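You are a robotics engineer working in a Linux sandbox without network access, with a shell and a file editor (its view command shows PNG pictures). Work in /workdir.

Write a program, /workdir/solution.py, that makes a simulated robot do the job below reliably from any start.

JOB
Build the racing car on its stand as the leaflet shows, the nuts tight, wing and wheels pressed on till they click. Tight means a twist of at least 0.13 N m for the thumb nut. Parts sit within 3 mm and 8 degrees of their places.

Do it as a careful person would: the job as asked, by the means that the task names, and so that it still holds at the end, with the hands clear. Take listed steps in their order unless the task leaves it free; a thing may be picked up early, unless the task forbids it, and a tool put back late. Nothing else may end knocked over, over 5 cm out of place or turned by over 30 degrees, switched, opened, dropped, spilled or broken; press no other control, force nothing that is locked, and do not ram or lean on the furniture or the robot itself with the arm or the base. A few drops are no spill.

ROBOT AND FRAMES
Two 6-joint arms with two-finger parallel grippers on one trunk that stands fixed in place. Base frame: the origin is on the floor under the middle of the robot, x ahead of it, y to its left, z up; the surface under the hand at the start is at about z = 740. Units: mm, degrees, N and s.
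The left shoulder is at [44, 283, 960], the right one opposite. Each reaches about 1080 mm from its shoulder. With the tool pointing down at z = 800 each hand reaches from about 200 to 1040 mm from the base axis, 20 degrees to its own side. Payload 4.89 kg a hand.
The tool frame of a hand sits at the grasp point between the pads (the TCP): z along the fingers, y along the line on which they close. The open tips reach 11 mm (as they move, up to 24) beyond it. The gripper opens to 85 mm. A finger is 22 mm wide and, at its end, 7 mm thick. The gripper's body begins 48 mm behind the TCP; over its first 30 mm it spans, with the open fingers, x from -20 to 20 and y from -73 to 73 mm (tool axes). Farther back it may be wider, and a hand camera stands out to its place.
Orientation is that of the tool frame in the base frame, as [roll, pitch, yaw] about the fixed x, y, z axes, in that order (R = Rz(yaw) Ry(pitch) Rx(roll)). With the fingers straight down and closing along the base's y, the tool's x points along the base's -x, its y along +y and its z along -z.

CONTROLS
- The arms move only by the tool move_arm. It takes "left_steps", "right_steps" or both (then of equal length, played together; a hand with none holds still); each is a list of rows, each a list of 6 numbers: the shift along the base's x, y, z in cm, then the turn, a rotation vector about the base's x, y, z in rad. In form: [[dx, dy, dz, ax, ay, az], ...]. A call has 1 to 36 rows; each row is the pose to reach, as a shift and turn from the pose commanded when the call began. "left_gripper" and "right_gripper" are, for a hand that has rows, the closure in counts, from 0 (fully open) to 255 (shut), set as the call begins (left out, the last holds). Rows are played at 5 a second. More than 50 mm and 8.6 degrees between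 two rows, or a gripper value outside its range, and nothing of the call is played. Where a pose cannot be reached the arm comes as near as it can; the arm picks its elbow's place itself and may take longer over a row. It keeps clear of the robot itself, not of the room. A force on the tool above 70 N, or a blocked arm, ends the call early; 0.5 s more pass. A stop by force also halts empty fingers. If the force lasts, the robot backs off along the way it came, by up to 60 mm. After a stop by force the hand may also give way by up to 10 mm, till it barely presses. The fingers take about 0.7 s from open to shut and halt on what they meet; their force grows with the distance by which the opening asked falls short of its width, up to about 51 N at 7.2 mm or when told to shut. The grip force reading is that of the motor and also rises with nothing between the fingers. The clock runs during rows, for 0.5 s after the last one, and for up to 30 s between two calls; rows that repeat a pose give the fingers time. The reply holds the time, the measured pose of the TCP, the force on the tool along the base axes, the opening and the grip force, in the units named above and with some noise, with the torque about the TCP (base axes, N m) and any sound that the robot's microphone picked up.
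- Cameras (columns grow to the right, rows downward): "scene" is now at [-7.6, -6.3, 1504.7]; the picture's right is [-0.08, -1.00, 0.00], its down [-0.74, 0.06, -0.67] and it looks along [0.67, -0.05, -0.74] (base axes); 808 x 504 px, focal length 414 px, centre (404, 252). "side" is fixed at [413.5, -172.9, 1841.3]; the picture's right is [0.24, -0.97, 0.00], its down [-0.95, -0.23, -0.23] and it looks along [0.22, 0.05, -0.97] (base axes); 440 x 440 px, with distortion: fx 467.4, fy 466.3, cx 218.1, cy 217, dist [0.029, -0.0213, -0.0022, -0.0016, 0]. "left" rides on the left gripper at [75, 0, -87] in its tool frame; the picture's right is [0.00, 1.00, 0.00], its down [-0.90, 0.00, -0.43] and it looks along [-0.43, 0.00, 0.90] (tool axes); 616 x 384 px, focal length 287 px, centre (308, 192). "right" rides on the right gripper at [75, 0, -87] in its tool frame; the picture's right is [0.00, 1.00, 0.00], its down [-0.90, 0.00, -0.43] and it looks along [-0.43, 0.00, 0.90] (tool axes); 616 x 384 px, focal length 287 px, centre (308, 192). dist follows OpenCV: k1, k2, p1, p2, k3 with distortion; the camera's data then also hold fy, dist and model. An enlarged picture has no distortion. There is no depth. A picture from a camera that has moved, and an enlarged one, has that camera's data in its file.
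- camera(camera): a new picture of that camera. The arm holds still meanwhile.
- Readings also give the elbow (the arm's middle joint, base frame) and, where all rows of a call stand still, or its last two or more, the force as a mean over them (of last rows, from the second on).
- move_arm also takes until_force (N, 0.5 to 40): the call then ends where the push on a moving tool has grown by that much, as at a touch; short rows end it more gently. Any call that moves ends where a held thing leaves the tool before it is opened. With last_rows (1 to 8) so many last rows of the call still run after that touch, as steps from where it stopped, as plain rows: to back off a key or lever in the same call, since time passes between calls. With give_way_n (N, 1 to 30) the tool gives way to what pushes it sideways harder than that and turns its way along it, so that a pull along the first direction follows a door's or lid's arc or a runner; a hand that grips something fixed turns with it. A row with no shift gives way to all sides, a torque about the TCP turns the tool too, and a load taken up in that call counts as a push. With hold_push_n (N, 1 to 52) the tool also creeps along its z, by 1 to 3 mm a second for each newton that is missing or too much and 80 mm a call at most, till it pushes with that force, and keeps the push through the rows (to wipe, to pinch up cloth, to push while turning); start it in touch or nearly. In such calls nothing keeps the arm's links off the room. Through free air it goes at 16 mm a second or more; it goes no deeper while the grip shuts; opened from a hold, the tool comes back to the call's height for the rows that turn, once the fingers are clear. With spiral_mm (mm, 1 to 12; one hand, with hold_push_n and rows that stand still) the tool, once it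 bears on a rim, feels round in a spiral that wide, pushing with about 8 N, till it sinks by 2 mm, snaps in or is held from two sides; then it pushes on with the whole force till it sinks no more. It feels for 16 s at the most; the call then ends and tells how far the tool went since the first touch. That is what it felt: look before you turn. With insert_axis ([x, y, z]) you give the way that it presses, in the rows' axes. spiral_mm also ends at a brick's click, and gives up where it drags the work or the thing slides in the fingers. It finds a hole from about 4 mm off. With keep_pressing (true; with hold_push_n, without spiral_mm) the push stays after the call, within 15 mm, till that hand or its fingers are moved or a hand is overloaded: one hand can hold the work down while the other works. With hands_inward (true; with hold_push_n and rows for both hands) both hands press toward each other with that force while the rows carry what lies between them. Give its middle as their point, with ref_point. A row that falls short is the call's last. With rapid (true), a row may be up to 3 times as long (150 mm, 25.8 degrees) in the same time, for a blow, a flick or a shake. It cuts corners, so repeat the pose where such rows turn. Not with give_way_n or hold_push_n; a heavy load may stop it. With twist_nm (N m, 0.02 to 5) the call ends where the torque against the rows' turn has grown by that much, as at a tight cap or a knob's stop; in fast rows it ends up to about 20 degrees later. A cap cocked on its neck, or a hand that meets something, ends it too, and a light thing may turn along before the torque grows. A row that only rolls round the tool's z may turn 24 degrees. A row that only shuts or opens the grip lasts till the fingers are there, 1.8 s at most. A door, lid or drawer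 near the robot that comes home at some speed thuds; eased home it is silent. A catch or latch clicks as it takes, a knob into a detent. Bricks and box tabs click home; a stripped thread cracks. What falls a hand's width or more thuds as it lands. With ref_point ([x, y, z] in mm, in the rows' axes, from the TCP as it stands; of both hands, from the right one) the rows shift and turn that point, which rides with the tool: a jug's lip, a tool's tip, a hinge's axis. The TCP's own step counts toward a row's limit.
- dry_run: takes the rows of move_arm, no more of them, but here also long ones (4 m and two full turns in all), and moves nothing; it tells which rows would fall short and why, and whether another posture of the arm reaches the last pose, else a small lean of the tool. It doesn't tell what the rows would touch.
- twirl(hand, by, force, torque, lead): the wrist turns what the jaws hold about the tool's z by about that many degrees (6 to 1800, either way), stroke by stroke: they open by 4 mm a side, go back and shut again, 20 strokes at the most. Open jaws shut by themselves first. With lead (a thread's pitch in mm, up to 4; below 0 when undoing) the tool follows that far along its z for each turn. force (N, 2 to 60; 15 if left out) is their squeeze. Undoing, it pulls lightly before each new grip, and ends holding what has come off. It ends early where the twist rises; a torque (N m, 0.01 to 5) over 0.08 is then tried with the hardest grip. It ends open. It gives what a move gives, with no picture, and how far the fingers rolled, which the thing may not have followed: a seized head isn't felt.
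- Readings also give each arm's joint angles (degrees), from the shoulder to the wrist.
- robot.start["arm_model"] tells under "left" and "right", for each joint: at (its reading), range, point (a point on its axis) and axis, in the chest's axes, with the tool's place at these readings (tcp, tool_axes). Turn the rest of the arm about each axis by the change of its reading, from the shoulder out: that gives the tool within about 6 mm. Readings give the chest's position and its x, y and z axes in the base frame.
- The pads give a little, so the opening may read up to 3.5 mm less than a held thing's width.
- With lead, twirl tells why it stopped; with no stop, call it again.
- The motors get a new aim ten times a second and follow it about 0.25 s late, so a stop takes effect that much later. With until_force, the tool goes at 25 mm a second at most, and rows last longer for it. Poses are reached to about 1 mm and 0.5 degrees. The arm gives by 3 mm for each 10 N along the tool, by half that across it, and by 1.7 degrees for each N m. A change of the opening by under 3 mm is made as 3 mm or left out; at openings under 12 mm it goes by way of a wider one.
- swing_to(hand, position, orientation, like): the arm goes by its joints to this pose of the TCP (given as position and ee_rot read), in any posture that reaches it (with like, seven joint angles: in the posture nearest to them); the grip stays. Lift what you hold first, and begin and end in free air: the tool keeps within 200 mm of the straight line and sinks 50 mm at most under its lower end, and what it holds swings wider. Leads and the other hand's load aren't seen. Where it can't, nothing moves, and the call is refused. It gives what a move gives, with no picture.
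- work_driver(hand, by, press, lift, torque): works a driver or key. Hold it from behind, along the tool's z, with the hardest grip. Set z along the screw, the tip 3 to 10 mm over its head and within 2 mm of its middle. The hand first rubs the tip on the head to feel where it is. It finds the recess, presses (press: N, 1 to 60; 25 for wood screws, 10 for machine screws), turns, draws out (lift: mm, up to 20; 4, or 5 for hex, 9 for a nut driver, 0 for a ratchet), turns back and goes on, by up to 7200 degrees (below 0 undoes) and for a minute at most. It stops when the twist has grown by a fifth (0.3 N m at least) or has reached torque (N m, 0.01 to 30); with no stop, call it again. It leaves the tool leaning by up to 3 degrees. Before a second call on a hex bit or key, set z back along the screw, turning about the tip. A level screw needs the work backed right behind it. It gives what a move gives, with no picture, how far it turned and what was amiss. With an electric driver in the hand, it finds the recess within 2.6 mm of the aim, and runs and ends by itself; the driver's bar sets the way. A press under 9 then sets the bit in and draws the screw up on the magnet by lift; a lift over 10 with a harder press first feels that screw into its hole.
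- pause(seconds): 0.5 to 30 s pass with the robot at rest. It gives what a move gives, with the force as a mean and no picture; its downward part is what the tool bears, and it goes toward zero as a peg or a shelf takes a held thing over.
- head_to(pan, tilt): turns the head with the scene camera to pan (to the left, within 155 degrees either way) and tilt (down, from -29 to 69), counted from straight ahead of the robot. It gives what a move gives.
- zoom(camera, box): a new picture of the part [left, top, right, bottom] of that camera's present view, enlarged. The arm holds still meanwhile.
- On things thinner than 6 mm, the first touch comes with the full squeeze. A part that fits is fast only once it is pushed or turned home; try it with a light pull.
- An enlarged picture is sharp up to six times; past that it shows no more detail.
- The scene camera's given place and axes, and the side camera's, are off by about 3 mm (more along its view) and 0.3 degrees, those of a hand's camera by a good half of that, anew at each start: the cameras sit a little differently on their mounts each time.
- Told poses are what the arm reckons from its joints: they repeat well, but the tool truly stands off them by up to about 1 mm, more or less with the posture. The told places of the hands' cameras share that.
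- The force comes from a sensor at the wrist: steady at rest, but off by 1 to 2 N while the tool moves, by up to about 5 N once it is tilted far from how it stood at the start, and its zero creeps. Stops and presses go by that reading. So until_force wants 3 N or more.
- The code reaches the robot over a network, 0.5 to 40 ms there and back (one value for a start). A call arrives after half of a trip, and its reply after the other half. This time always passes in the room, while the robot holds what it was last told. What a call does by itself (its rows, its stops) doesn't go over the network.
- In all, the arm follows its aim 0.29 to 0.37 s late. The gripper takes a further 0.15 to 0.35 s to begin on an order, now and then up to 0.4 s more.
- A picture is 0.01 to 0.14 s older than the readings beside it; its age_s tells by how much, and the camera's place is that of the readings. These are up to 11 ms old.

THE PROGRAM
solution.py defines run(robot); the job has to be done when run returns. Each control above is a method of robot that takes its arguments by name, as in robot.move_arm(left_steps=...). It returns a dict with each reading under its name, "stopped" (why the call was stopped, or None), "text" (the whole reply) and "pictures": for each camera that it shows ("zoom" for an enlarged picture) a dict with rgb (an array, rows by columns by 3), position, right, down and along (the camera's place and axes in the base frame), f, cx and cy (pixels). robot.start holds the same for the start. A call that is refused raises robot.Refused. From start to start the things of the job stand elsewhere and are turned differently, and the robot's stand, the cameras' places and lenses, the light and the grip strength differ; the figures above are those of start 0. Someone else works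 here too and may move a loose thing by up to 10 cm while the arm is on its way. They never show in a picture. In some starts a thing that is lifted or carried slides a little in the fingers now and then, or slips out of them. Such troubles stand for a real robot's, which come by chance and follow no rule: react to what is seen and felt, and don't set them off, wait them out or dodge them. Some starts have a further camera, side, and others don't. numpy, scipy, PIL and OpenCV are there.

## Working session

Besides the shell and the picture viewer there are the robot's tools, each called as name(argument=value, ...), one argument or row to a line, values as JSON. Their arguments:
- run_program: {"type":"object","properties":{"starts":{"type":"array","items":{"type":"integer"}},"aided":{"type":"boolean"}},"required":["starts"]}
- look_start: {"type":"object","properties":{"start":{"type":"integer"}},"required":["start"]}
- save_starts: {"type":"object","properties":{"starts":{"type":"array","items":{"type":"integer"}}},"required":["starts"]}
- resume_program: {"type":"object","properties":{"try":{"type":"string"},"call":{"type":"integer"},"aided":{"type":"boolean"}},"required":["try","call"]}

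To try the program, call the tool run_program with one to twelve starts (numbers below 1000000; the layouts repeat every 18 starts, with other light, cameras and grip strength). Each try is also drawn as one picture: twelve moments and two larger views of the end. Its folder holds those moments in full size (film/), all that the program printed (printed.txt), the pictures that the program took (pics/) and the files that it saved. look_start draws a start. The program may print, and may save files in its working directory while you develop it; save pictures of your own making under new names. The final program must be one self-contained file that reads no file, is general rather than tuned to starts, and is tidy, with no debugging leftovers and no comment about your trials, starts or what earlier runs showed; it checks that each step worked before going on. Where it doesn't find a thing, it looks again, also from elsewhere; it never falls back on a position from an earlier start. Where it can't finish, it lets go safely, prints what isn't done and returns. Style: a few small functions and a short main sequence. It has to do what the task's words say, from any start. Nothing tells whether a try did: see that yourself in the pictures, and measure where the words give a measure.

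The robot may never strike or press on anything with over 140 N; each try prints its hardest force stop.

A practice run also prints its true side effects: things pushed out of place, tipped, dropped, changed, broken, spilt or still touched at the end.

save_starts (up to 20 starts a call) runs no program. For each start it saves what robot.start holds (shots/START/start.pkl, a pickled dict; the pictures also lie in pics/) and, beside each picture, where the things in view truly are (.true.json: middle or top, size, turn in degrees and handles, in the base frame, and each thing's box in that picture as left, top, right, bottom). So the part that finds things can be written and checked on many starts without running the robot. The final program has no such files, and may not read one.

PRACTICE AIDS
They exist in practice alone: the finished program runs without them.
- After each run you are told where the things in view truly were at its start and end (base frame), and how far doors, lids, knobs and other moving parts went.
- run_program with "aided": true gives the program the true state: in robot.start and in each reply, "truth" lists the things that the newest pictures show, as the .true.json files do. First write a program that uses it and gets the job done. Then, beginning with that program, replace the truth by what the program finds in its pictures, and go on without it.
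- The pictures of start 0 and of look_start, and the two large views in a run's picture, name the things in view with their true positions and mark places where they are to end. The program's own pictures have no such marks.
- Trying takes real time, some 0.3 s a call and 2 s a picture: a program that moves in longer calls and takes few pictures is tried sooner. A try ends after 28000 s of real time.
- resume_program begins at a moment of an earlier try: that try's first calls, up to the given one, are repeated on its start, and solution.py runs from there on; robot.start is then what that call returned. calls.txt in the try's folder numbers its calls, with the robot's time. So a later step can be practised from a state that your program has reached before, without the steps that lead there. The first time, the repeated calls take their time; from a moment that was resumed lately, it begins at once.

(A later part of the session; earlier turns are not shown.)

```bash
cd /workdir && wc -l src/* && ls runs dev
```

```text
  175 src/a_geometry.py
  105 src/b_models.py
  276 src/c_vision.py
  165 src/d_motion.py
  118 src/e_parts.py
  208 src/f_bench.py
  173 src/g_finding.py
  303 src/h_steps.py
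 1523 total
dev:
ba.py
build.py
cal.pkl
cal2.pkl
calls.py
dimfit.py
e1.py
e2.py
fit_chassis.py
fit_parts.py
lib.py
mont.py
pic.py
replay.py
sub.py
t1.py
t2.py
t3.py
t4.py
t_cal.py
t_chassis.py
t_det.py
t_det2.py
t_fing.py
t_lay.py
t_plan.py
wrap.py
xlib.py

runs:
002_start0
003_start11
004_start11
005_start11
006_start11
007_start11
008_start11
009_start0
009_start1
010_start2
010_start3
010_start4
010_start5
010_start6
010_start7
010_start8
010_start9
011_start10
011_start11
011_start12
011_start13
011_start14
011_start15
011_start16
011_start17
012_start3
013_start3
014_start3
014_start9
015_start3
015_start9
016_start3
016_start9
```

```bash
cd /workdir && cat src/a_*.py src/b_*.py
```

```text
"""Builds the racing car on its stand, step by step as its leaflet shows.

Poses are 4x4 matrices; units are mm, degrees and N. Every thing is modelled as a few convex solids. The same
models serve to find things by colour, to measure their poses by their edges, and to keep the hands clear of them.
"""
from dataclasses import dataclass
from functools import cache, cached_property
from itertools import chain, islice, product

import cv2
import numpy as np
from scipy.spatial.transform import Rotation


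# ---------------------------------------------------------------- poses and solids

def shift(x=0.0, y=0.0, z=0.0):
    pose = np.eye(4)
    pose[:3, 3] = x, y, z
    return pose


def turn(axes, angles):
    pose = np.eye(4)
    pose[:3, :3] = Rotation.from_euler(axes, angles, degrees=True).as_matrix()
    return pose


def nudge(step):
    """The pose of a shift and a rotation vector (rad)."""
    pose = shift(*step[:3])
    pose[:3, :3] = Rotation.from_rotvec(step[3:]).as_matrix()
    return pose


def inverse(pose):
    return np.linalg.inv(pose)


def apply(pose, points):
    return np.asarray(points, float) @ pose[:3, :3].T + pose[:3, 3]


def heading(pose):
    return np.degrees(np.arctan2(pose[1, 0], pose[0, 0]))


def gap(a, b):
    """The shift and the rotation vector that lead from pose a to pose b."""
    return b[:3, 3] - a[:3, 3], Rotation.from_matrix(b[:3, :3] @ a[:3, :3].T).as_rotvec()


def apart(a, b):
    """The distance and the angle between two poses."""
    move, spin = gap(a, b)
    return np.linalg.norm(move), np.degrees(np.linalg.norm(spin))


def unit(vectors):
    return vectors / np.maximum(np.linalg.norm(vectors, axis=-1, keepdims=True), 1e-9)


class Solid:
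    """A convex outline swept along an axis. With low == high it is a mark on a face that looks along `facing`."""

    def __init__(self, outline, low, high, axis="z", colour=None, edges=True, facing=1):
        outline = np.array(outline, float)
        self.outline = outline[cv2.convexHull(outline.astype(np.float32), returnPoints=False).ravel()]
        self.low, self.high = sorted((low, high))
        self.roll, self.colour, self.edges, self.facing = ("xyz".index(axis) + 1) % 3, colour, edges, facing
        sides = np.roll(self.outline, -1, 0) - self.outline
        self.lengths = np.linalg.norm(sides, axis=1)
        self.along = self.place(unit(sides), 0)
        self.outward = self.place(unit(sides[:, ::-1] * [1, -1]), 0)
        self.up = self.place(np.zeros((1, 2)), 1)[0]
        self.corners = np.vstack([self.place(self.outline, self.low), self.place(self.outline, self.high)])
        self.least, self.most = self.corners.min(0), self.corners.max(0)

    def place(self, flat, height):
        return np.roll(np.c_[flat, np.broadcast_to(height, len(flat))], self.roll, axis=1)

    def beyond(self, other, eye):
        """Whether it lies on a side of another solid that is turned away from the eye."""
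        return ((self.least > other.most - 0.01) & (eye < self.least)
                | (self.most < other.least + 0.01) & (eye > self.most)).any()

    def planes(self):
        normals = np.vstack([self.outward, self.up, -self.up])
        return np.c_[normals, (normals @ self.corners.T).max(1)]

    def edge_samples(self, spacing):
        """Rows of a point, the edge's direction, the normals of both faces, and whether the edge is sharp."""
        rows, flat = [], self.low == self.high
        ends = np.cumsum(self.lengths)
        count = max(int(ends[-1] / spacing), 12)
        for run in (np.arange(count) + 0.5) * ends[-1] / count:
            i = np.searchsorted(ends, run)
            foot = self.corners[i] + self.along[i] * (run - ends[i] + self.lengths[i])
            if flat:
                rows.append([*foot, *self.along[i], *self.up * self.facing, *self.up * self.facing, 1])
            else:
                rows.append([*foot, *self.along[i], *self.outward[i], *-self.up, 1])
                rows.append([*foot + self.up * (self.high - self.low), *self.along[i], *self.outward[i], *self.up, 1])
        for i, rise in product(range(len(ends)), np.arange(spacing / 2, self.high - self.low, spacing)):
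            a, b = self.outward[i - 1], self.outward[i]
            rows.append([*self.corners[i] + self.up * rise, *self.up, *a, *b, a @ b < 0.75])
        return rows


def rounded(u0, u1, v0, v1, radius, steps=4):
    arc = np.linspace(0, np.pi / 2, steps + 1)
    middles = ((u1 - radius, v1 - radius), (u0 + radius, v1 - radius), (u0 + radius, v0 + radius),
               (u1 - radius, v0 + radius))
    points = [(u + radius * np.cos(a + k * np.pi / 2), v + radius * np.sin(a + k * np.pi / 2))
              for k, (u, v) in enumerate(middles) for a in arc]
    return np.unique(np.round(points, 3), axis=0)


def box(x0, x1, y0, y1, z0, z1, colour=None, radius=0.0, **options):
    return Solid(rounded(*sorted((x0, x1)), *sorted((y0, y1)), radius), z0, z1, "z", colour, **options)


def rod(axis, u, v, radius, low, high, colour=None, **options):
    """A cylinder; u and v are the two coordinates that follow its axis in the order x, y, z."""
    outline = rounded(u - radius, u + radius, v - radius, v + radius, radius, 4 if radius < 6 else 7)
    return Solid(outline, low, high, axis, colour, **options)


class Model:
    """The shape of a thing in its own frame; its main body comes first."""

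    def __init__(self, *solids, spacing=1.5):
        self.solids, self.spacing = solids, spacing
        self.bodies = [s for s in solids if s.high > s.low]
        planes = [s.planes() for s in self.bodies]
        self.planes = np.vstack(planes).astype(np.float32)
        self.first = np.cumsum([0] + [len(p) for p in planes[:-1]])
        self.corners = np.vstack([s.corners for s in self.bodies])
        self.low, self.high = self.corners.min(0), self.corners.max(0)
        self.middle, self.reach = (self.low + self.high) / 2, np.linalg.norm(self.high - self.low) / 2

    @cached_property
    def edges(self):
        return np.array([row for s in self.solids if s.edges for row in s.edge_samples(self.spacing)])

    @cached_property
    def points(self):
        return np.vstack([self.corners[::2], [row[:3] for s in self.bodies for row in s.edge_samples(7)]])

    def distance(self, points):
        """How far points lie outside the model at least; below zero inside."""
        heights = points.astype(np.float32) @ self.planes[:, :3].T - self.planes[:, 3]
        return np.maximum.reduceat(heights, self.first, axis=1).min(1)

    def hides(self, eye, points):
        """Which points lie behind the model as seen from the eye."""
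        rays = (points - eye).astype(np.float32)
        slope = rays @ self.planes[:, :3].T + np.float32(1e-6)
        cross = (self.planes[:, 3] - 0.05 - self.planes[:, :3] @ eye).astype(np.float32) / slope
        enter = np.maximum.reduceat(np.where(slope < 0, cross, 0), self.first, axis=1)
        leave = np.minimum.reduceat(np.where(slope > 0, cross, 1), self.first, axis=1)
        return ((np.minimum(leave, 1) - enter) * np.linalg.norm(rays, axis=1)[:, None] > 0.3).any(1)


def collide(one, pose_one, other, pose_other, margin):
    """Whether two models come nearer to each other than the margin."""
    if np.linalg.norm(apply(pose_one, one.middle) - apply(pose_other, other.middle)) > one.reach + other.reach + margin:
        return False
    relative = inverse(pose_other) @ pose_one
    for source, target, pose in ((one, other, relative), (other, one, inverse(relative))):
        points = apply(pose, source.points)
        points = points[((points > target.low - margin) & (points < target.high + margin)).all(1)]
        if len(points) and target.distance(points).min() < margin:
            return True
    return False


# ---------------------------------------------------------------- the kit

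BOTH = (-1, 1)


def pocket(x, y, half_x, half_y, top):
    """A walled recess on the deck for a part of this half length and half width."""
    a, b = half_x + 0.45, half_y + 0.45
    rims = [box(x - a - w, x + a + w, y - b - w, y + b + w, z, z) for w, z in
            ((3.1, top), (3.1, 43), (0, 43), (0, top - 1.15))]
    ends = [box(x + s * (a + 0.1), x + s * (a + 3), y - b - 3, y + b + 3, 43, top - 1.15, edges=False) for s in BOTH]
    sides = [box(x - a, x + a, y + s * (b + 0.1), y + s * (b + 3), 43, top - 1.15, edges=False) for s in BOTH]
    return rims + ends + sides


def axle_unit(s):
    """Gearbox, shock tower, hubs and axles at the front (-1) or the rear (1)."""
    solids = [box(s * 88.3, s * 111.4, -17.6, 17.6, 43, 67.4, "dark", 2),
              box(s * 91.1, s * 108.8, -49.8, 49.8, 43, 47.1, "dark", 1),
              box(s * 111.8, s * 114.3, -30.8, 30.8, 63.5, 87.4, "dark"),
              box(s * 97, s * 103, -47, 47, 53, 65, edges=False)]
    for t in BOTH:
        solids += [box(s * 93, s * 106.9, t * 46.5, t * 55.4, 44.1, 66.6, "dark", 2),
                   rod("y", 55.9, s * 100, 3, t * 55.4, t * 70.5), rod("z", s * 100.1, t * 11, 1.65, 67.7, 67.7)]
    return solids


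# The chassis's frame lies on the table under the middle of the stand, with x towards the car's rear.
STUDS = ((-73, 24), (45, 24))
CHASSIS = Model(
    box(-87.8, 87.8, -45.6, 45.6, 40, 43, "dark", 3), box(-136.7, -87.8, -22.8, 22.8, 40, 43, "dark", 2),
    box(87.8, 114, -22.8, 22.8, 40, 43, edges=False), box(114.2, 129.8, -29, 29, 86.5, 89.8, "dark", 1),
    *pocket(-14, 24, 48, 17, 49.8), *pocket(-56, -25, 17, 8, 49.8), *pocket(-12, -25, 15, 11, 49.8),
    *pocket(28, -25, 15, 13, 49.8), *pocket(70, 0, 13, 22, 55.8), *axle_unit(-1), *axle_unit(1),
    rod("z", 69, -37, 6.45, 43, 58.6), *[rod("z", x, y, 4.1, 43, 64.9) for x, y in STUDS],
    *[rod("z", x, y, 1.95, 64.9, 76) for x, y in STUDS], *[rod("z", 124, s * 22, 2.75, 89.8, 100) for s in BOTH],
    *[rod("z", -128, s * 15, 2.75, 43, 66) for s in BOTH], spacing=2.5)
STAND = Model(box(-60.4, 60.4, -48, 48, 0, 8), box(-47, 47, -36, 36, 8, 40), box(-35, 35, -54.5, 54.5, 28, 42.5))
LEAFLET = Model(Solid([(0, 180), (265, 325), (265, 327), (0, 374)], -210, 210, "y", "white"), spacing=8)
RACK = Model(box(-38, 38, -24, 42, -36, -22))
BLOCK = Model(rod("z", 0, 0, 27, -8, 2), rod("z", 0, 0, 9, 2, 14))

# A part's frame has the chassis's axes once the part is in place.
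CONTROLLER = Model(box(-14.95, 14.95, -12.9, 12.9, 0, 14, "dark", 1.5),
                   *[box(-13.65, 13.65, k * 3.84 - 0.9, k * 3.84 + 0.9, 14, 22.75, "red") for k in range(-3, 4)])
RECEIVER = Model(box(-14.85, 14.85, -10.85, 10.85, 0, 18.45, "yellow", 1.5),
                 box(8.5, 13.6, -8.55, 8.55, 18.75, 18.75, "dark"), box(-12, 5.1, -8.55, 8.55, 18.5, 18.5, "white"))
SERVO = Model(box(-16.95, 16.95, -7.9, 7.9, 0, 27.5, "purple", 1.5), rod("z", -8, 0, 5.3, 27.5, 31, "dark"),
              box(-22.9, -2.9, -3.1, 3.1, 31, 33.3, "white", 2.8))
MOTOR = Model(rod("y", 13, 0, 13.05, -13.8, 13.8, "green"), rod("y", 13, 0, 4.2, -22, 22),
              *[rod("y", 13, 0, 12.9, s * 13.8, s * 20.65, "metal") for s in BOTH])
BATTERY = Model(box(-47.8, 47.8, -16.85, 16.85, 0, 21.9, "white", 2),
                *[box(s * 7.4, s * 36.6, -16.95, 16.95, 1.5, 22, "blue") for s in BOTH])
STRAP = Model(box(-66, 66, -8, 8, 0, 3.2, "orange", 3), box(-21.8, 21.8, -5.8, 5.8, 3.2, 14.5, "orange", 1.5),
              *[rod("z", s * 59, 0, 2.55, 3.2, 3.2) for s in BOTH])
NUT = Model(rod("z", 0, 0, 9.45, 2.9, 12.9, "yellow"), rod("z", 0, 0, 6, 0, 2.9, edges=False),
            rod("z", 0, 0, 2.2, 12.95, 12.95, "dark"), spacing=1.0)
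AERIAL = Model(rod("z", 0, 0, 3, 0, 16), rod("z", 0, 0, 4.9, 16, 34, "dark"),
               rod("z", 0, 0, 1.9, 34, 112, "pink"), rod("z", 0, 0, 2.5, 112, 120, "dark"))
WING = Model(box(-17, 15, -52, 52, 0, 4, "white"), box(-14.8, 14.7, -4.85, 4.85, 4, 16, "white", 1),
             Solid([(0, 15), (4, 15), (12, 27.6), (9, 27.6)], -52, 52, "y", "white"),
             *[Solid([(0, -17), (7.2, -17), (20.1, 6.1), (20.1, 29), (0, 29)], s * 52, s * 55, "y", "red")
               for s in BOTH], *[rod("z", 0, s * 22, 3.1, 4, 4) for s in BOTH])
BUMPER = Model(box(-10, 10, -46, 46, 0, 16.35, "grey", 9), *[rod("z", 0, s * 15, 3.2, 16.4, 16.4) for s in BOTH])
WHEEL = Model(rod("y", 0, 0, 27.7, -10.3, 10.3, "dark"), rod("y", 0, 0, 25.9, -11.9, 11.9, "dark"),
              rod("y", 0, 0, 18.9, -11.95, -11.95, "yellow", facing=-1), rod("y", 0, 0, 18.9, 11.95, 11.95, "dark"))


# ---------------------------------------------------------------- the gripper

WIDEST = 85.2
CAMERA = shift(75, 0, -87) @ turn("zy", (90, -25.5))
# The camera's case, the plug and the wrist, with room to spare.
BULK = Model(box(40, 102, -24, 24, -125, -76), box(-58, -30, -21, 21, -127, -77), rod("z", 0, 0, 44, -305, -96))


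def tip(opening):
    """How far the finger tips reach beyond the tool's origin."""
    return np.sqrt(57.5 ** 2 - (opening / 2 - 5.5) ** 2) - 33


@cache
def gripper(opening):
    inner, end, shut = opening / 2, tip(opening), 1 - opening / WIDEST
    knuckle = (70 - 8 * shut ** 2, -92 + 25 * shut)
    solids = [Solid([(-20, -48), (20, -48), (43, -80), (43, -100), (-43, -100), (-43, -80)], -20, 20, "x"),
              rod("z", 0, 0, 38, -205, -98), box(-54, -30, -17, 17, -123, -81), box(30, 70, -6, 6, -127, -100)]
    for s in BOTH:
        links = [(inner, end - 38), (inner + 13, end - 37), (inner + 31, end - 44), (knuckle[0] + 1, knuckle[1] + 4),
                 (knuckle[0] - 5, knuckle[1] - 5), (14, -86), (8, -80)]
        solids += [box(-11, 11, s * inner, s * (inner + 7.5), end - 37.5, end),
                   box(-7.5, 7.5, s * (inner + 7), s * (inner + 13.5), end - 40, end - 6),
                   Solid([(s * y, z) for y, z in links], -17, 17, "x")]
    return Model(*solids)


def pads(opening):
    """The edges of both finger tips that the hand's camera sees."""
    inner, end = opening / 2, tip(opening)
    face = [(end - 37.5, -11), (end - 37.5, 11), *rounded(end - 20, end, -11, 11, 3.6)]
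    return Model(*[Solid(face, s * inner, s * (inner + 1.45), "y") for s in BOTH],
                 *[Solid(rounded(*sorted((s * (inner + 1.45), s * (inner + 6.65))), end - 37.45, end - 3.6, 0), 11, 11, "x")
                   for s in BOTH], spacing=0.7)
```

```bash
cd /workdir && cat src/c_*.py
```

```text
# ---------------------------------------------------------------- seeing

WOOD = np.array([190, 160, 115])
# Ranges of hue, saturation and brightness, once the table top has been given the colour WOOD.
COLOURS = {"wood": (26, 50, 0.22, 0.56, 0.25, 9), "yellow": (33, 64, 0.6, 1, 0.14, 9),
           "orange": (12, 32, 0.56, 1, 0.2, 9), "red": (-16, 14, 0.42, 1, 0.12, 9),
           "pink": (-45, 3, 0.25, 1, 0.3, 9), "purple": (250, 318, 0.22, 1, 0.12, 9),
           "blue": (200, 238, 0.3, 1, 0.2, 9), "green": (90, 155, 0.25, 1, 0.12, 9),
           "white": (0, 360, 0, 0.22, 0.45, 9), "grey": (0, 360, 0, 0.26, 0.1, 0.75),
           "metal": (0, 360, 0, 0.45, 0, 9), "dark": (0, 360, 0, 0.3, 0, 0.45)}
# What colours also look like in glare and in deep shade.
EXTREMES = {"yellow": (38, 70, 0.2, 1, 0.96, 9), "dark": (0, 360, 0, 1, 0, 0.14)}


def coloured(rgb, colour):
    hue, saturation, brightness = cv2.split(cv2.cvtColor(np.maximum(rgb, 0) / np.float32(255), cv2.COLOR_RGB2HSV))
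    mask = False
    for h0, h1, s0, s1, v0, v1 in (ranges[colour] for ranges in (COLOURS, EXTREMES) if colour in ranges):
        mask |= ((hue - h0) % 360 <= h1 - h0) & (s0 <= saturation) & (saturation <= s1) & (v0 <= brightness) & (
            brightness <= v1)
    return mask


class View:
    """A picture and the pose of its camera. `blockers` are the models and poses of known things that may hide others."""

    def __init__(self, rgb, focal, centre, pose, blockers=()):
        self.rgb, self.focal, self.centre, self.pose = rgb, focal, np.array(centre, float), pose
        self.blockers, self.size = list(blockers), np.array(rgb.shape[1::-1])

    def behind(self, blockers):
        return View(self.rgb, self.focal, self.centre, self.pose, blockers)

    def local(self, pose, points):
        return apply(inverse(self.pose) @ pose, points)

    def pixels(self, local):
        return local[..., :2] / np.maximum(local[..., 2:], 1) * self.focal + self.centre

    def cut(self, point, radius, grain):
        """A small view of all within the radius of a point, with pixels of `grain` mm there."""
        local = self.local(np.eye(4), point)
        scale = local[2] / self.focal / grain
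        half = int(radius * np.linalg.norm(local) / local[2] / grain)
        corner = half - self.pixels(local) * scale
        rgb = cv2.GaussianBlur(self.rgb, (0, 0), 0.4 / scale) if scale < 0.7 else self.rgb
        rgb = cv2.warpAffine(rgb, np.c_[np.eye(2) * scale, corner], (2 * half + 1,) * 2, borderValue=(-1, -1, -1))
        return View(rgb, self.focal * scale, self.centre * scale + corner, self.pose, self.blockers)

    def paint(self, model, pose, canvas, ink):
        """Draws the solids of a model, each with the value that `ink` gives for it, if any."""
        relative, eye = inverse(self.pose) @ pose, apply(inverse(pose), self.pose[:3, 3])
        for solid in sorted(model.solids, key=lambda solid: not solid.beyond(model.solids[0], eye)):
            corners, value = apply(relative, solid.corners), ink(solid)
            front, back = corners[corners[:, 2] > 10], corners[corners[:, 2] <= 10]
            if not value or not len(front):
                continue
            cuts = front[:, None] + (back - front[:, None]) * (front[:, None, 2:] - 10) / (front[:, None] - back)[..., 2:]
            outline = self.pixels(np.vstack([front, cuts.reshape(-1, 3)]))
            cv2.fillConvexPoly(canvas, cv2.convexHull(np.round(outline * 8).astype(np.int32)), value, shift=3)
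        return canvas

    def hidden(self, level):
        """Where the picture shows nothing, or a known thing that reaches higher than the level."""
        canvas = np.uint8(self.rgb[..., 0] < 0)
        for model, pose in self.blockers:
            self.paint(model, pose, canvas, lambda solid: int(apply(pose, solid.corners)[:, 2].max() > level))
        return cv2.dilate(canvas, np.ones((3, 3))) > 0

    def from_above(self, mask, points):
        """The values of a mask where these points of the room appear."""
        spots = self.pixels(self.local(np.eye(4), points)).astype(np.float32)
        shown = np.float32(mask & ~self.hidden(points[0, 0, 2]))
        return cv2.remap(shown, spots[..., 0], spots[..., 1], cv2.INTER_LINEAR)

    def visible(self, model, pose, most=700):
        """The edge samples of a model that should show in this picture."""
        edges, eye = model.edges, apply(inverse(pose), self.pose[:3, 3])
        first, second = ((edges[:, k:k + 3] * (eye - edges[:, :3])).sum(1) > 0 for k in (6, 9))
        local = self.local(pose, edges[:, :3])
        inside = (np.abs(self.pixels(local) - self.size / 2) < self.size / 2 - 6).all(1) & (local[:, 2] > 30)
        edges = edges[inside & np.where(edges[:, 12] > 0, first | second, first != second)]
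        edges = edges[np.unique(np.linspace(0, len(edges) - 1, min(most, len(edges))).astype(int))]
        for other, where in [(model, pose), *(b for b in self.blockers if b[0] is not model)]:
            to_other = inverse(where)
            edges = edges[~other.hides(apply(to_other, self.pose[:3, 3]), apply(to_other @ pose, edges[:, :3]))]
        return edges


class Camera:
    """Takes the pictures of one camera, tinted so that the table top has the colour WOOD."""

    def __init__(self, robot, name):
        self.robot, self.name, self.first, self.gains = robot, name, robot.start["pictures"][name], None

    def view(self, picture, pose):
        rgb = picture["rgb"].astype(np.float32)
        sample = rgb[::4, ::4]
        if self.gains is None:
            warm = sample[(sample[..., 0] > 90) & (sample[..., 0] > 1.25 * sample[..., 2])]
            self.gains = np.float32(WOOD / np.median(warm, axis=0) if len(warm) > 400 else (1, 1, 1))
        wood = sample[coloured(sample * self.gains, "wood")] * self.gains
        exposure = WOOD[0] / np.percentile(wood[:, 0], 60) if len(wood) > 400 else 1
        centre = picture["cx"] - 0.5, picture["cy"] - 0.5
        return View(rgb * self.gains * np.float32(exposure), picture["f"], centre, pose)

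    def snap(self, pose, points=None):
        """A new view from the camera at this pose; given points, an enlarged one that shows them."""
        if points is None:
            return self.view(self.robot.camera(camera=self.name)["pictures"][self.name], pose)
        whole = View(self.first["rgb"], self.first["f"], (self.first["cx"], self.first["cy"]), pose)
        spots = whole.pixels(whole.local(np.eye(4), points))
        span = whole.size * np.clip((np.ptp(spots, axis=0) / whole.size).max(), 0.25, 1)
        corner = np.clip((spots.min(0) + spots.max(0) - span) / 2, 0, whole.size - span)
        frame = [int(edge) for edge in (*corner, *corner + span)]
        return self.view(self.robot.zoom(camera=self.name, box=frame)["pictures"]["zoom"], pose)


def around(point, radius):
    """Points on a ball, to frame a picture with."""
    return point + radius * np.vstack([np.eye(3), -np.eye(3), unit(np.array(list(product(BOTH, repeat=3))))])


PROFILE = np.arange(-17, 18)


def edge_evidence(view, edges, pose, reach):
    """Looks across each edge sample for steps in the picture.

    Gives the samples in the camera's frame, the direction across each, the mm per profile step, and per step the
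    exact place and the weight of a colour step there.
    """
    local = view.local(pose, edges[:, :3])
    spots, scale = view.pixels(local), view.focal / local[:, 2]
    along = unit(view.pixels(view.local(pose, edges[:, :3] + 0.1 * edges[:, 3:6])) - spots)
    across = along[:, ::-1] * [1, -1]
    stride = max(0.8, reach * np.median(scale) / 14)
    smooth = cv2.GaussianBlur(np.sqrt(view.rgb + 8) * 20, (0, 0), stride)
    line = spots[:, None] + across[:, None] * PROFILE[:, None] * stride
    lines = [np.float32(line + along[:, None] * k * stride) for k in (-2.5, 0, 2.5)]
    left, middle, right = (cv2.remap(smooth, g[..., 0], g[..., 1], cv2.INTER_LINEAR, borderMode=cv2.BORDER_REPLICATE)
                           for g in lines)
    profile = (left + middle + right) / 3
    slope = np.linalg.norm(profile[:, 2:] - profile[:, :-2], axis=2) / 2
    before, here, after = slope[:, :-2], slope[:, 1:-1], slope[:, 2:]
    peak = (here > before) & (here >= after)
    places = PROFILE[2:-2] + peak * (before - after) / np.minimum(2 * (before - 2 * here + after), -1e-6)
    strength = np.maximum(here - np.linalg.norm(left - right, axis=2)[:, 2:-2] / 5, 0) ** 3
    direction = np.c_[across, -(across * local[:, :2]).sum(1) / local[:, 2]]
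    return local, direction, stride / scale, places, peak * strength / (strength + 3.5 ** 3)


def edge_rows(sights, pivot, motion, correction, reach):
    """Stacks the evidence of all sights with how each edge moves as the thing (6) and the camera's mount (6) do."""
    stacks = []
    for view, model, pose, moves in sights:
        view = View(view.rgb, view.focal, view.centre, view.pose @ correction, view.blockers)
        pose = motion @ pose if moves else pose
        edges = view.visible(model, pose)
        if len(edges) > 5:
            local, direction, *evidence = edge_evidence(view, edges, pose, reach)
            to_pivot = inverse(motion @ pivot) @ view.pose
            point, way = apply(to_pivot, local), direction @ to_pivot[:3, :3].T * moves
            stacks.append((np.c_[way, np.cross(point, way), -direction, -np.cross(local, direction)], *evidence))
    return [np.concatenate(column) for column in zip(*stacks)]


def best_guess(slopes, grain, weights, spread):
    """Of many random steps within the spread, the one that puts most edges on colour steps."""
    steps = np.random.default_rng(0).uniform(-1.6, 1.6, (3000, len(spread))) * spread
    steps *= np.linspace(0, 1, len(steps))[:, None] ** 0.2
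    some = np.arange(0, len(grain), len(grain) // 300 + 1)
    near = np.pad(cv2.GaussianBlur(np.float32(weights[some]), (7, 1), 1.4), ((0, 0), (1, 1)), constant_values=0.03)
    index = np.clip(np.round(steps @ slopes[some].T / grain[some]) + near.shape[1] // 2, 0, near.shape[1] - 1)
    scores = near[np.arange(len(some)), index.astype(int)].mean(1)
    return steps[np.argmax(scores * (1 - 0.01 * ((steps / spread) ** 2).sum(1)))]


def align(sights, pivot, spread, mount_spread=(0,) * 6):
    """Moves a thing until its edges lie on those in the pictures.

    A sight is a view, a model, its pose and whether it moves with the thing. The spreads say how far the thing may be
    off along and about the pivot's axes, and the camera on its mount (mm, degrees). Gives the thing's motion in the
    base frame, the mount's correction, and the share of the edges that were found.
    """
    spread = np.maximum(np.r_[spread, mount_spread], 1e-3) * np.tile(np.repeat([1, np.pi / 180], 3), 2)
    widest = 2 * max(spread[:3].max(), spread[6:9].max(), 1)
    state, share = np.zeros(12), 0.0
    for stage, reach in enumerate((widest, widest / 2, 1.4, 0.9, 0.6)):
        rows = edge_rows(sights, pivot, pivot @ nudge(state[:6]) @ inverse(pivot), nudge(state[6:]), reach)
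        if not rows:
            break
        slopes, grain, places, weights = rows
        step = best_guess(slopes, grain, weights, spread) if stage == 0 else np.zeros(12)
        for width in np.geomspace(0.25 * reach, 0.15 * reach, 5):
            width = np.maximum(width, 0.8 * grain)
            miss = places * grain[:, None] - (slopes @ step)[:, None]
            pull = weights * np.exp(-0.5 * (miss / width[:, None]) ** 2)
            total = pull.sum(1)
            weighted = slopes.T * total / (total + 0.15) / width ** 2 / 8
            step += np.linalg.solve(weighted @ slopes + np.diag(spread ** -2),
                                    weighted @ ((pull * miss).sum(1) / (total + 1e-9)) - (state + step) / spread ** 2)
        state, share = state + step, np.minimum(total, 1).mean()
    return pivot @ nudge(state[:6]) @ inverse(pivot), nudge(state[6:]), share


def measure(views, model, pose, spread, pivot=None):
    """The pose of a thing that is roughly known, and the share of its edges that were found."""
    pivot = shift(*apply(pose, model.middle)) if pivot is None else pivot
    motion, _, share = align([(view, model, pose, True) for view in views], pivot, spread)
    return motion @ pose, share


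def likeness(view, model, colour, poses, slack):
    """How well the model's colours match at each pose, shifted level by up to the slack; best first, with the poses."""
    grain = max(0.8, model.reach / 45)
    middle = apply(poses[0], model.middle)
    patch = view.cut(middle, model.reach + 6 + slack, grain)
    names = list(dict.fromkeys([colour] + [solid.colour for solid in model.solids if solid.colour]))
    inks = {name: number + 1 for number, name in enumerate(names)}
    hidden = patch.hidden(middle[2])
    masks = np.float32(np.dstack([np.where(hidden, 0.3, coloured(patch.rgb, name)) for name in names]))
    border, found = int(slack / grain), []
    for pose in poses:
        drawn = patch.paint(model, pose, np.zeros(masks.shape[:2], np.uint8), lambda solid: inks.get(solid.colour))
        areas = np.float32(drawn[..., None] == np.arange(1, len(names) + 1))
        roots = np.sqrt(areas.sum((0, 1)) + 10)
        template = areas / roots / (areas.sum((0, 1)) / roots + 1e-6).sum()
        ring = (cv2.dilate(drawn, np.ones((9, 9))) > 0) & (cv2.dilate(drawn, np.ones((3, 3))) == 0)
        template[..., 0] -= 0.7 * ring / max(ring.sum(), 1)
        template = template[border:len(template) - border, border:len(template) - border]
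        _, score, _, spot = cv2.minMaxLoc(cv2.matchTemplate(masks, np.float32(template), cv2.TM_CCORR))
        pixel = patch.pixels(patch.local(pose, model.middle)) + spot - border
        ray = patch.pose[:3, :3] @ np.r_[(pixel - patch.centre) / patch.focal, 1]
        start, eye = apply(pose, model.middle), patch.pose[:3, 3]
        found.append((score, shift(*eye + ray * (start[2] - eye[2]) / ray[2] - start) @ pose))
    return sorted(found, key=lambda item: -item[0])


TABLE = 740.0
TABLE_GRID = np.stack(np.meshgrid(np.arange(200.0, 1150, 3), np.arange(-660.0, 660, 3), TABLE), -1)[:, :, 0]


def colour_spots(view, colour, height, size, most):
    """Points at a height over the table where a colour stands out most from its surroundings, at least `size` apart."""
    points = TABLE_GRID + (0, 0, height)
    mask = view.from_above(coloured(view.rgb, colour), points)
    amount = cv2.GaussianBlur(mask, (0, 0), size / 9) - cv2.blur(mask, (size, size))
    spots = []
    while len(spots) < most and amount.max() > 0.06:
        spots.append(points[np.unravel_index(amount.argmax(), amount.shape)])
        amount[np.linalg.norm(points - spots[-1], axis=2) < size] = 0
    return spots


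def verdict(view, model, colour, pose, spread=(2, 2, 0, 0, 0, 4)):
    """How well a thing shows at a pose that is about right, by its colours and edges, and its exact pose."""
    pose, share = measure([view], model, pose, spread)
    return (likeness(view, model, colour, [pose], 0)[0][0] + share) / 2, pose


def recognise(view, model, colour, point, rests, slack):
    """The best match of a thing near a point of the table, as a score and a pose; `rests` are its ways to lie."""
    matches = []
    for rest, period in rests:
        poses = [shift(*point) @ turn("z", yaw) @ rest for yaw in range(0, period, 10)]
        poses = [shift(*point[:2] - apply(pose, model.middle)[:2]) @ pose for pose in poses]
        ranked = likeness(view, model, colour, poses, slack)
        for _ in range(3):
            matches += ranked[:1]
            ranked = [match for match in ranked if 35 < apart(match[1], ranked[0][1])[1] < period - 35]
    best = max(matches, key=lambda match: match[0])
    results = [verdict(view, model, colour, pose) for score, pose in matches if score > max(0.3, best[0] - 0.12)]
    return max(results, key=lambda result: result[0], default=(0.0, best[1]))
```

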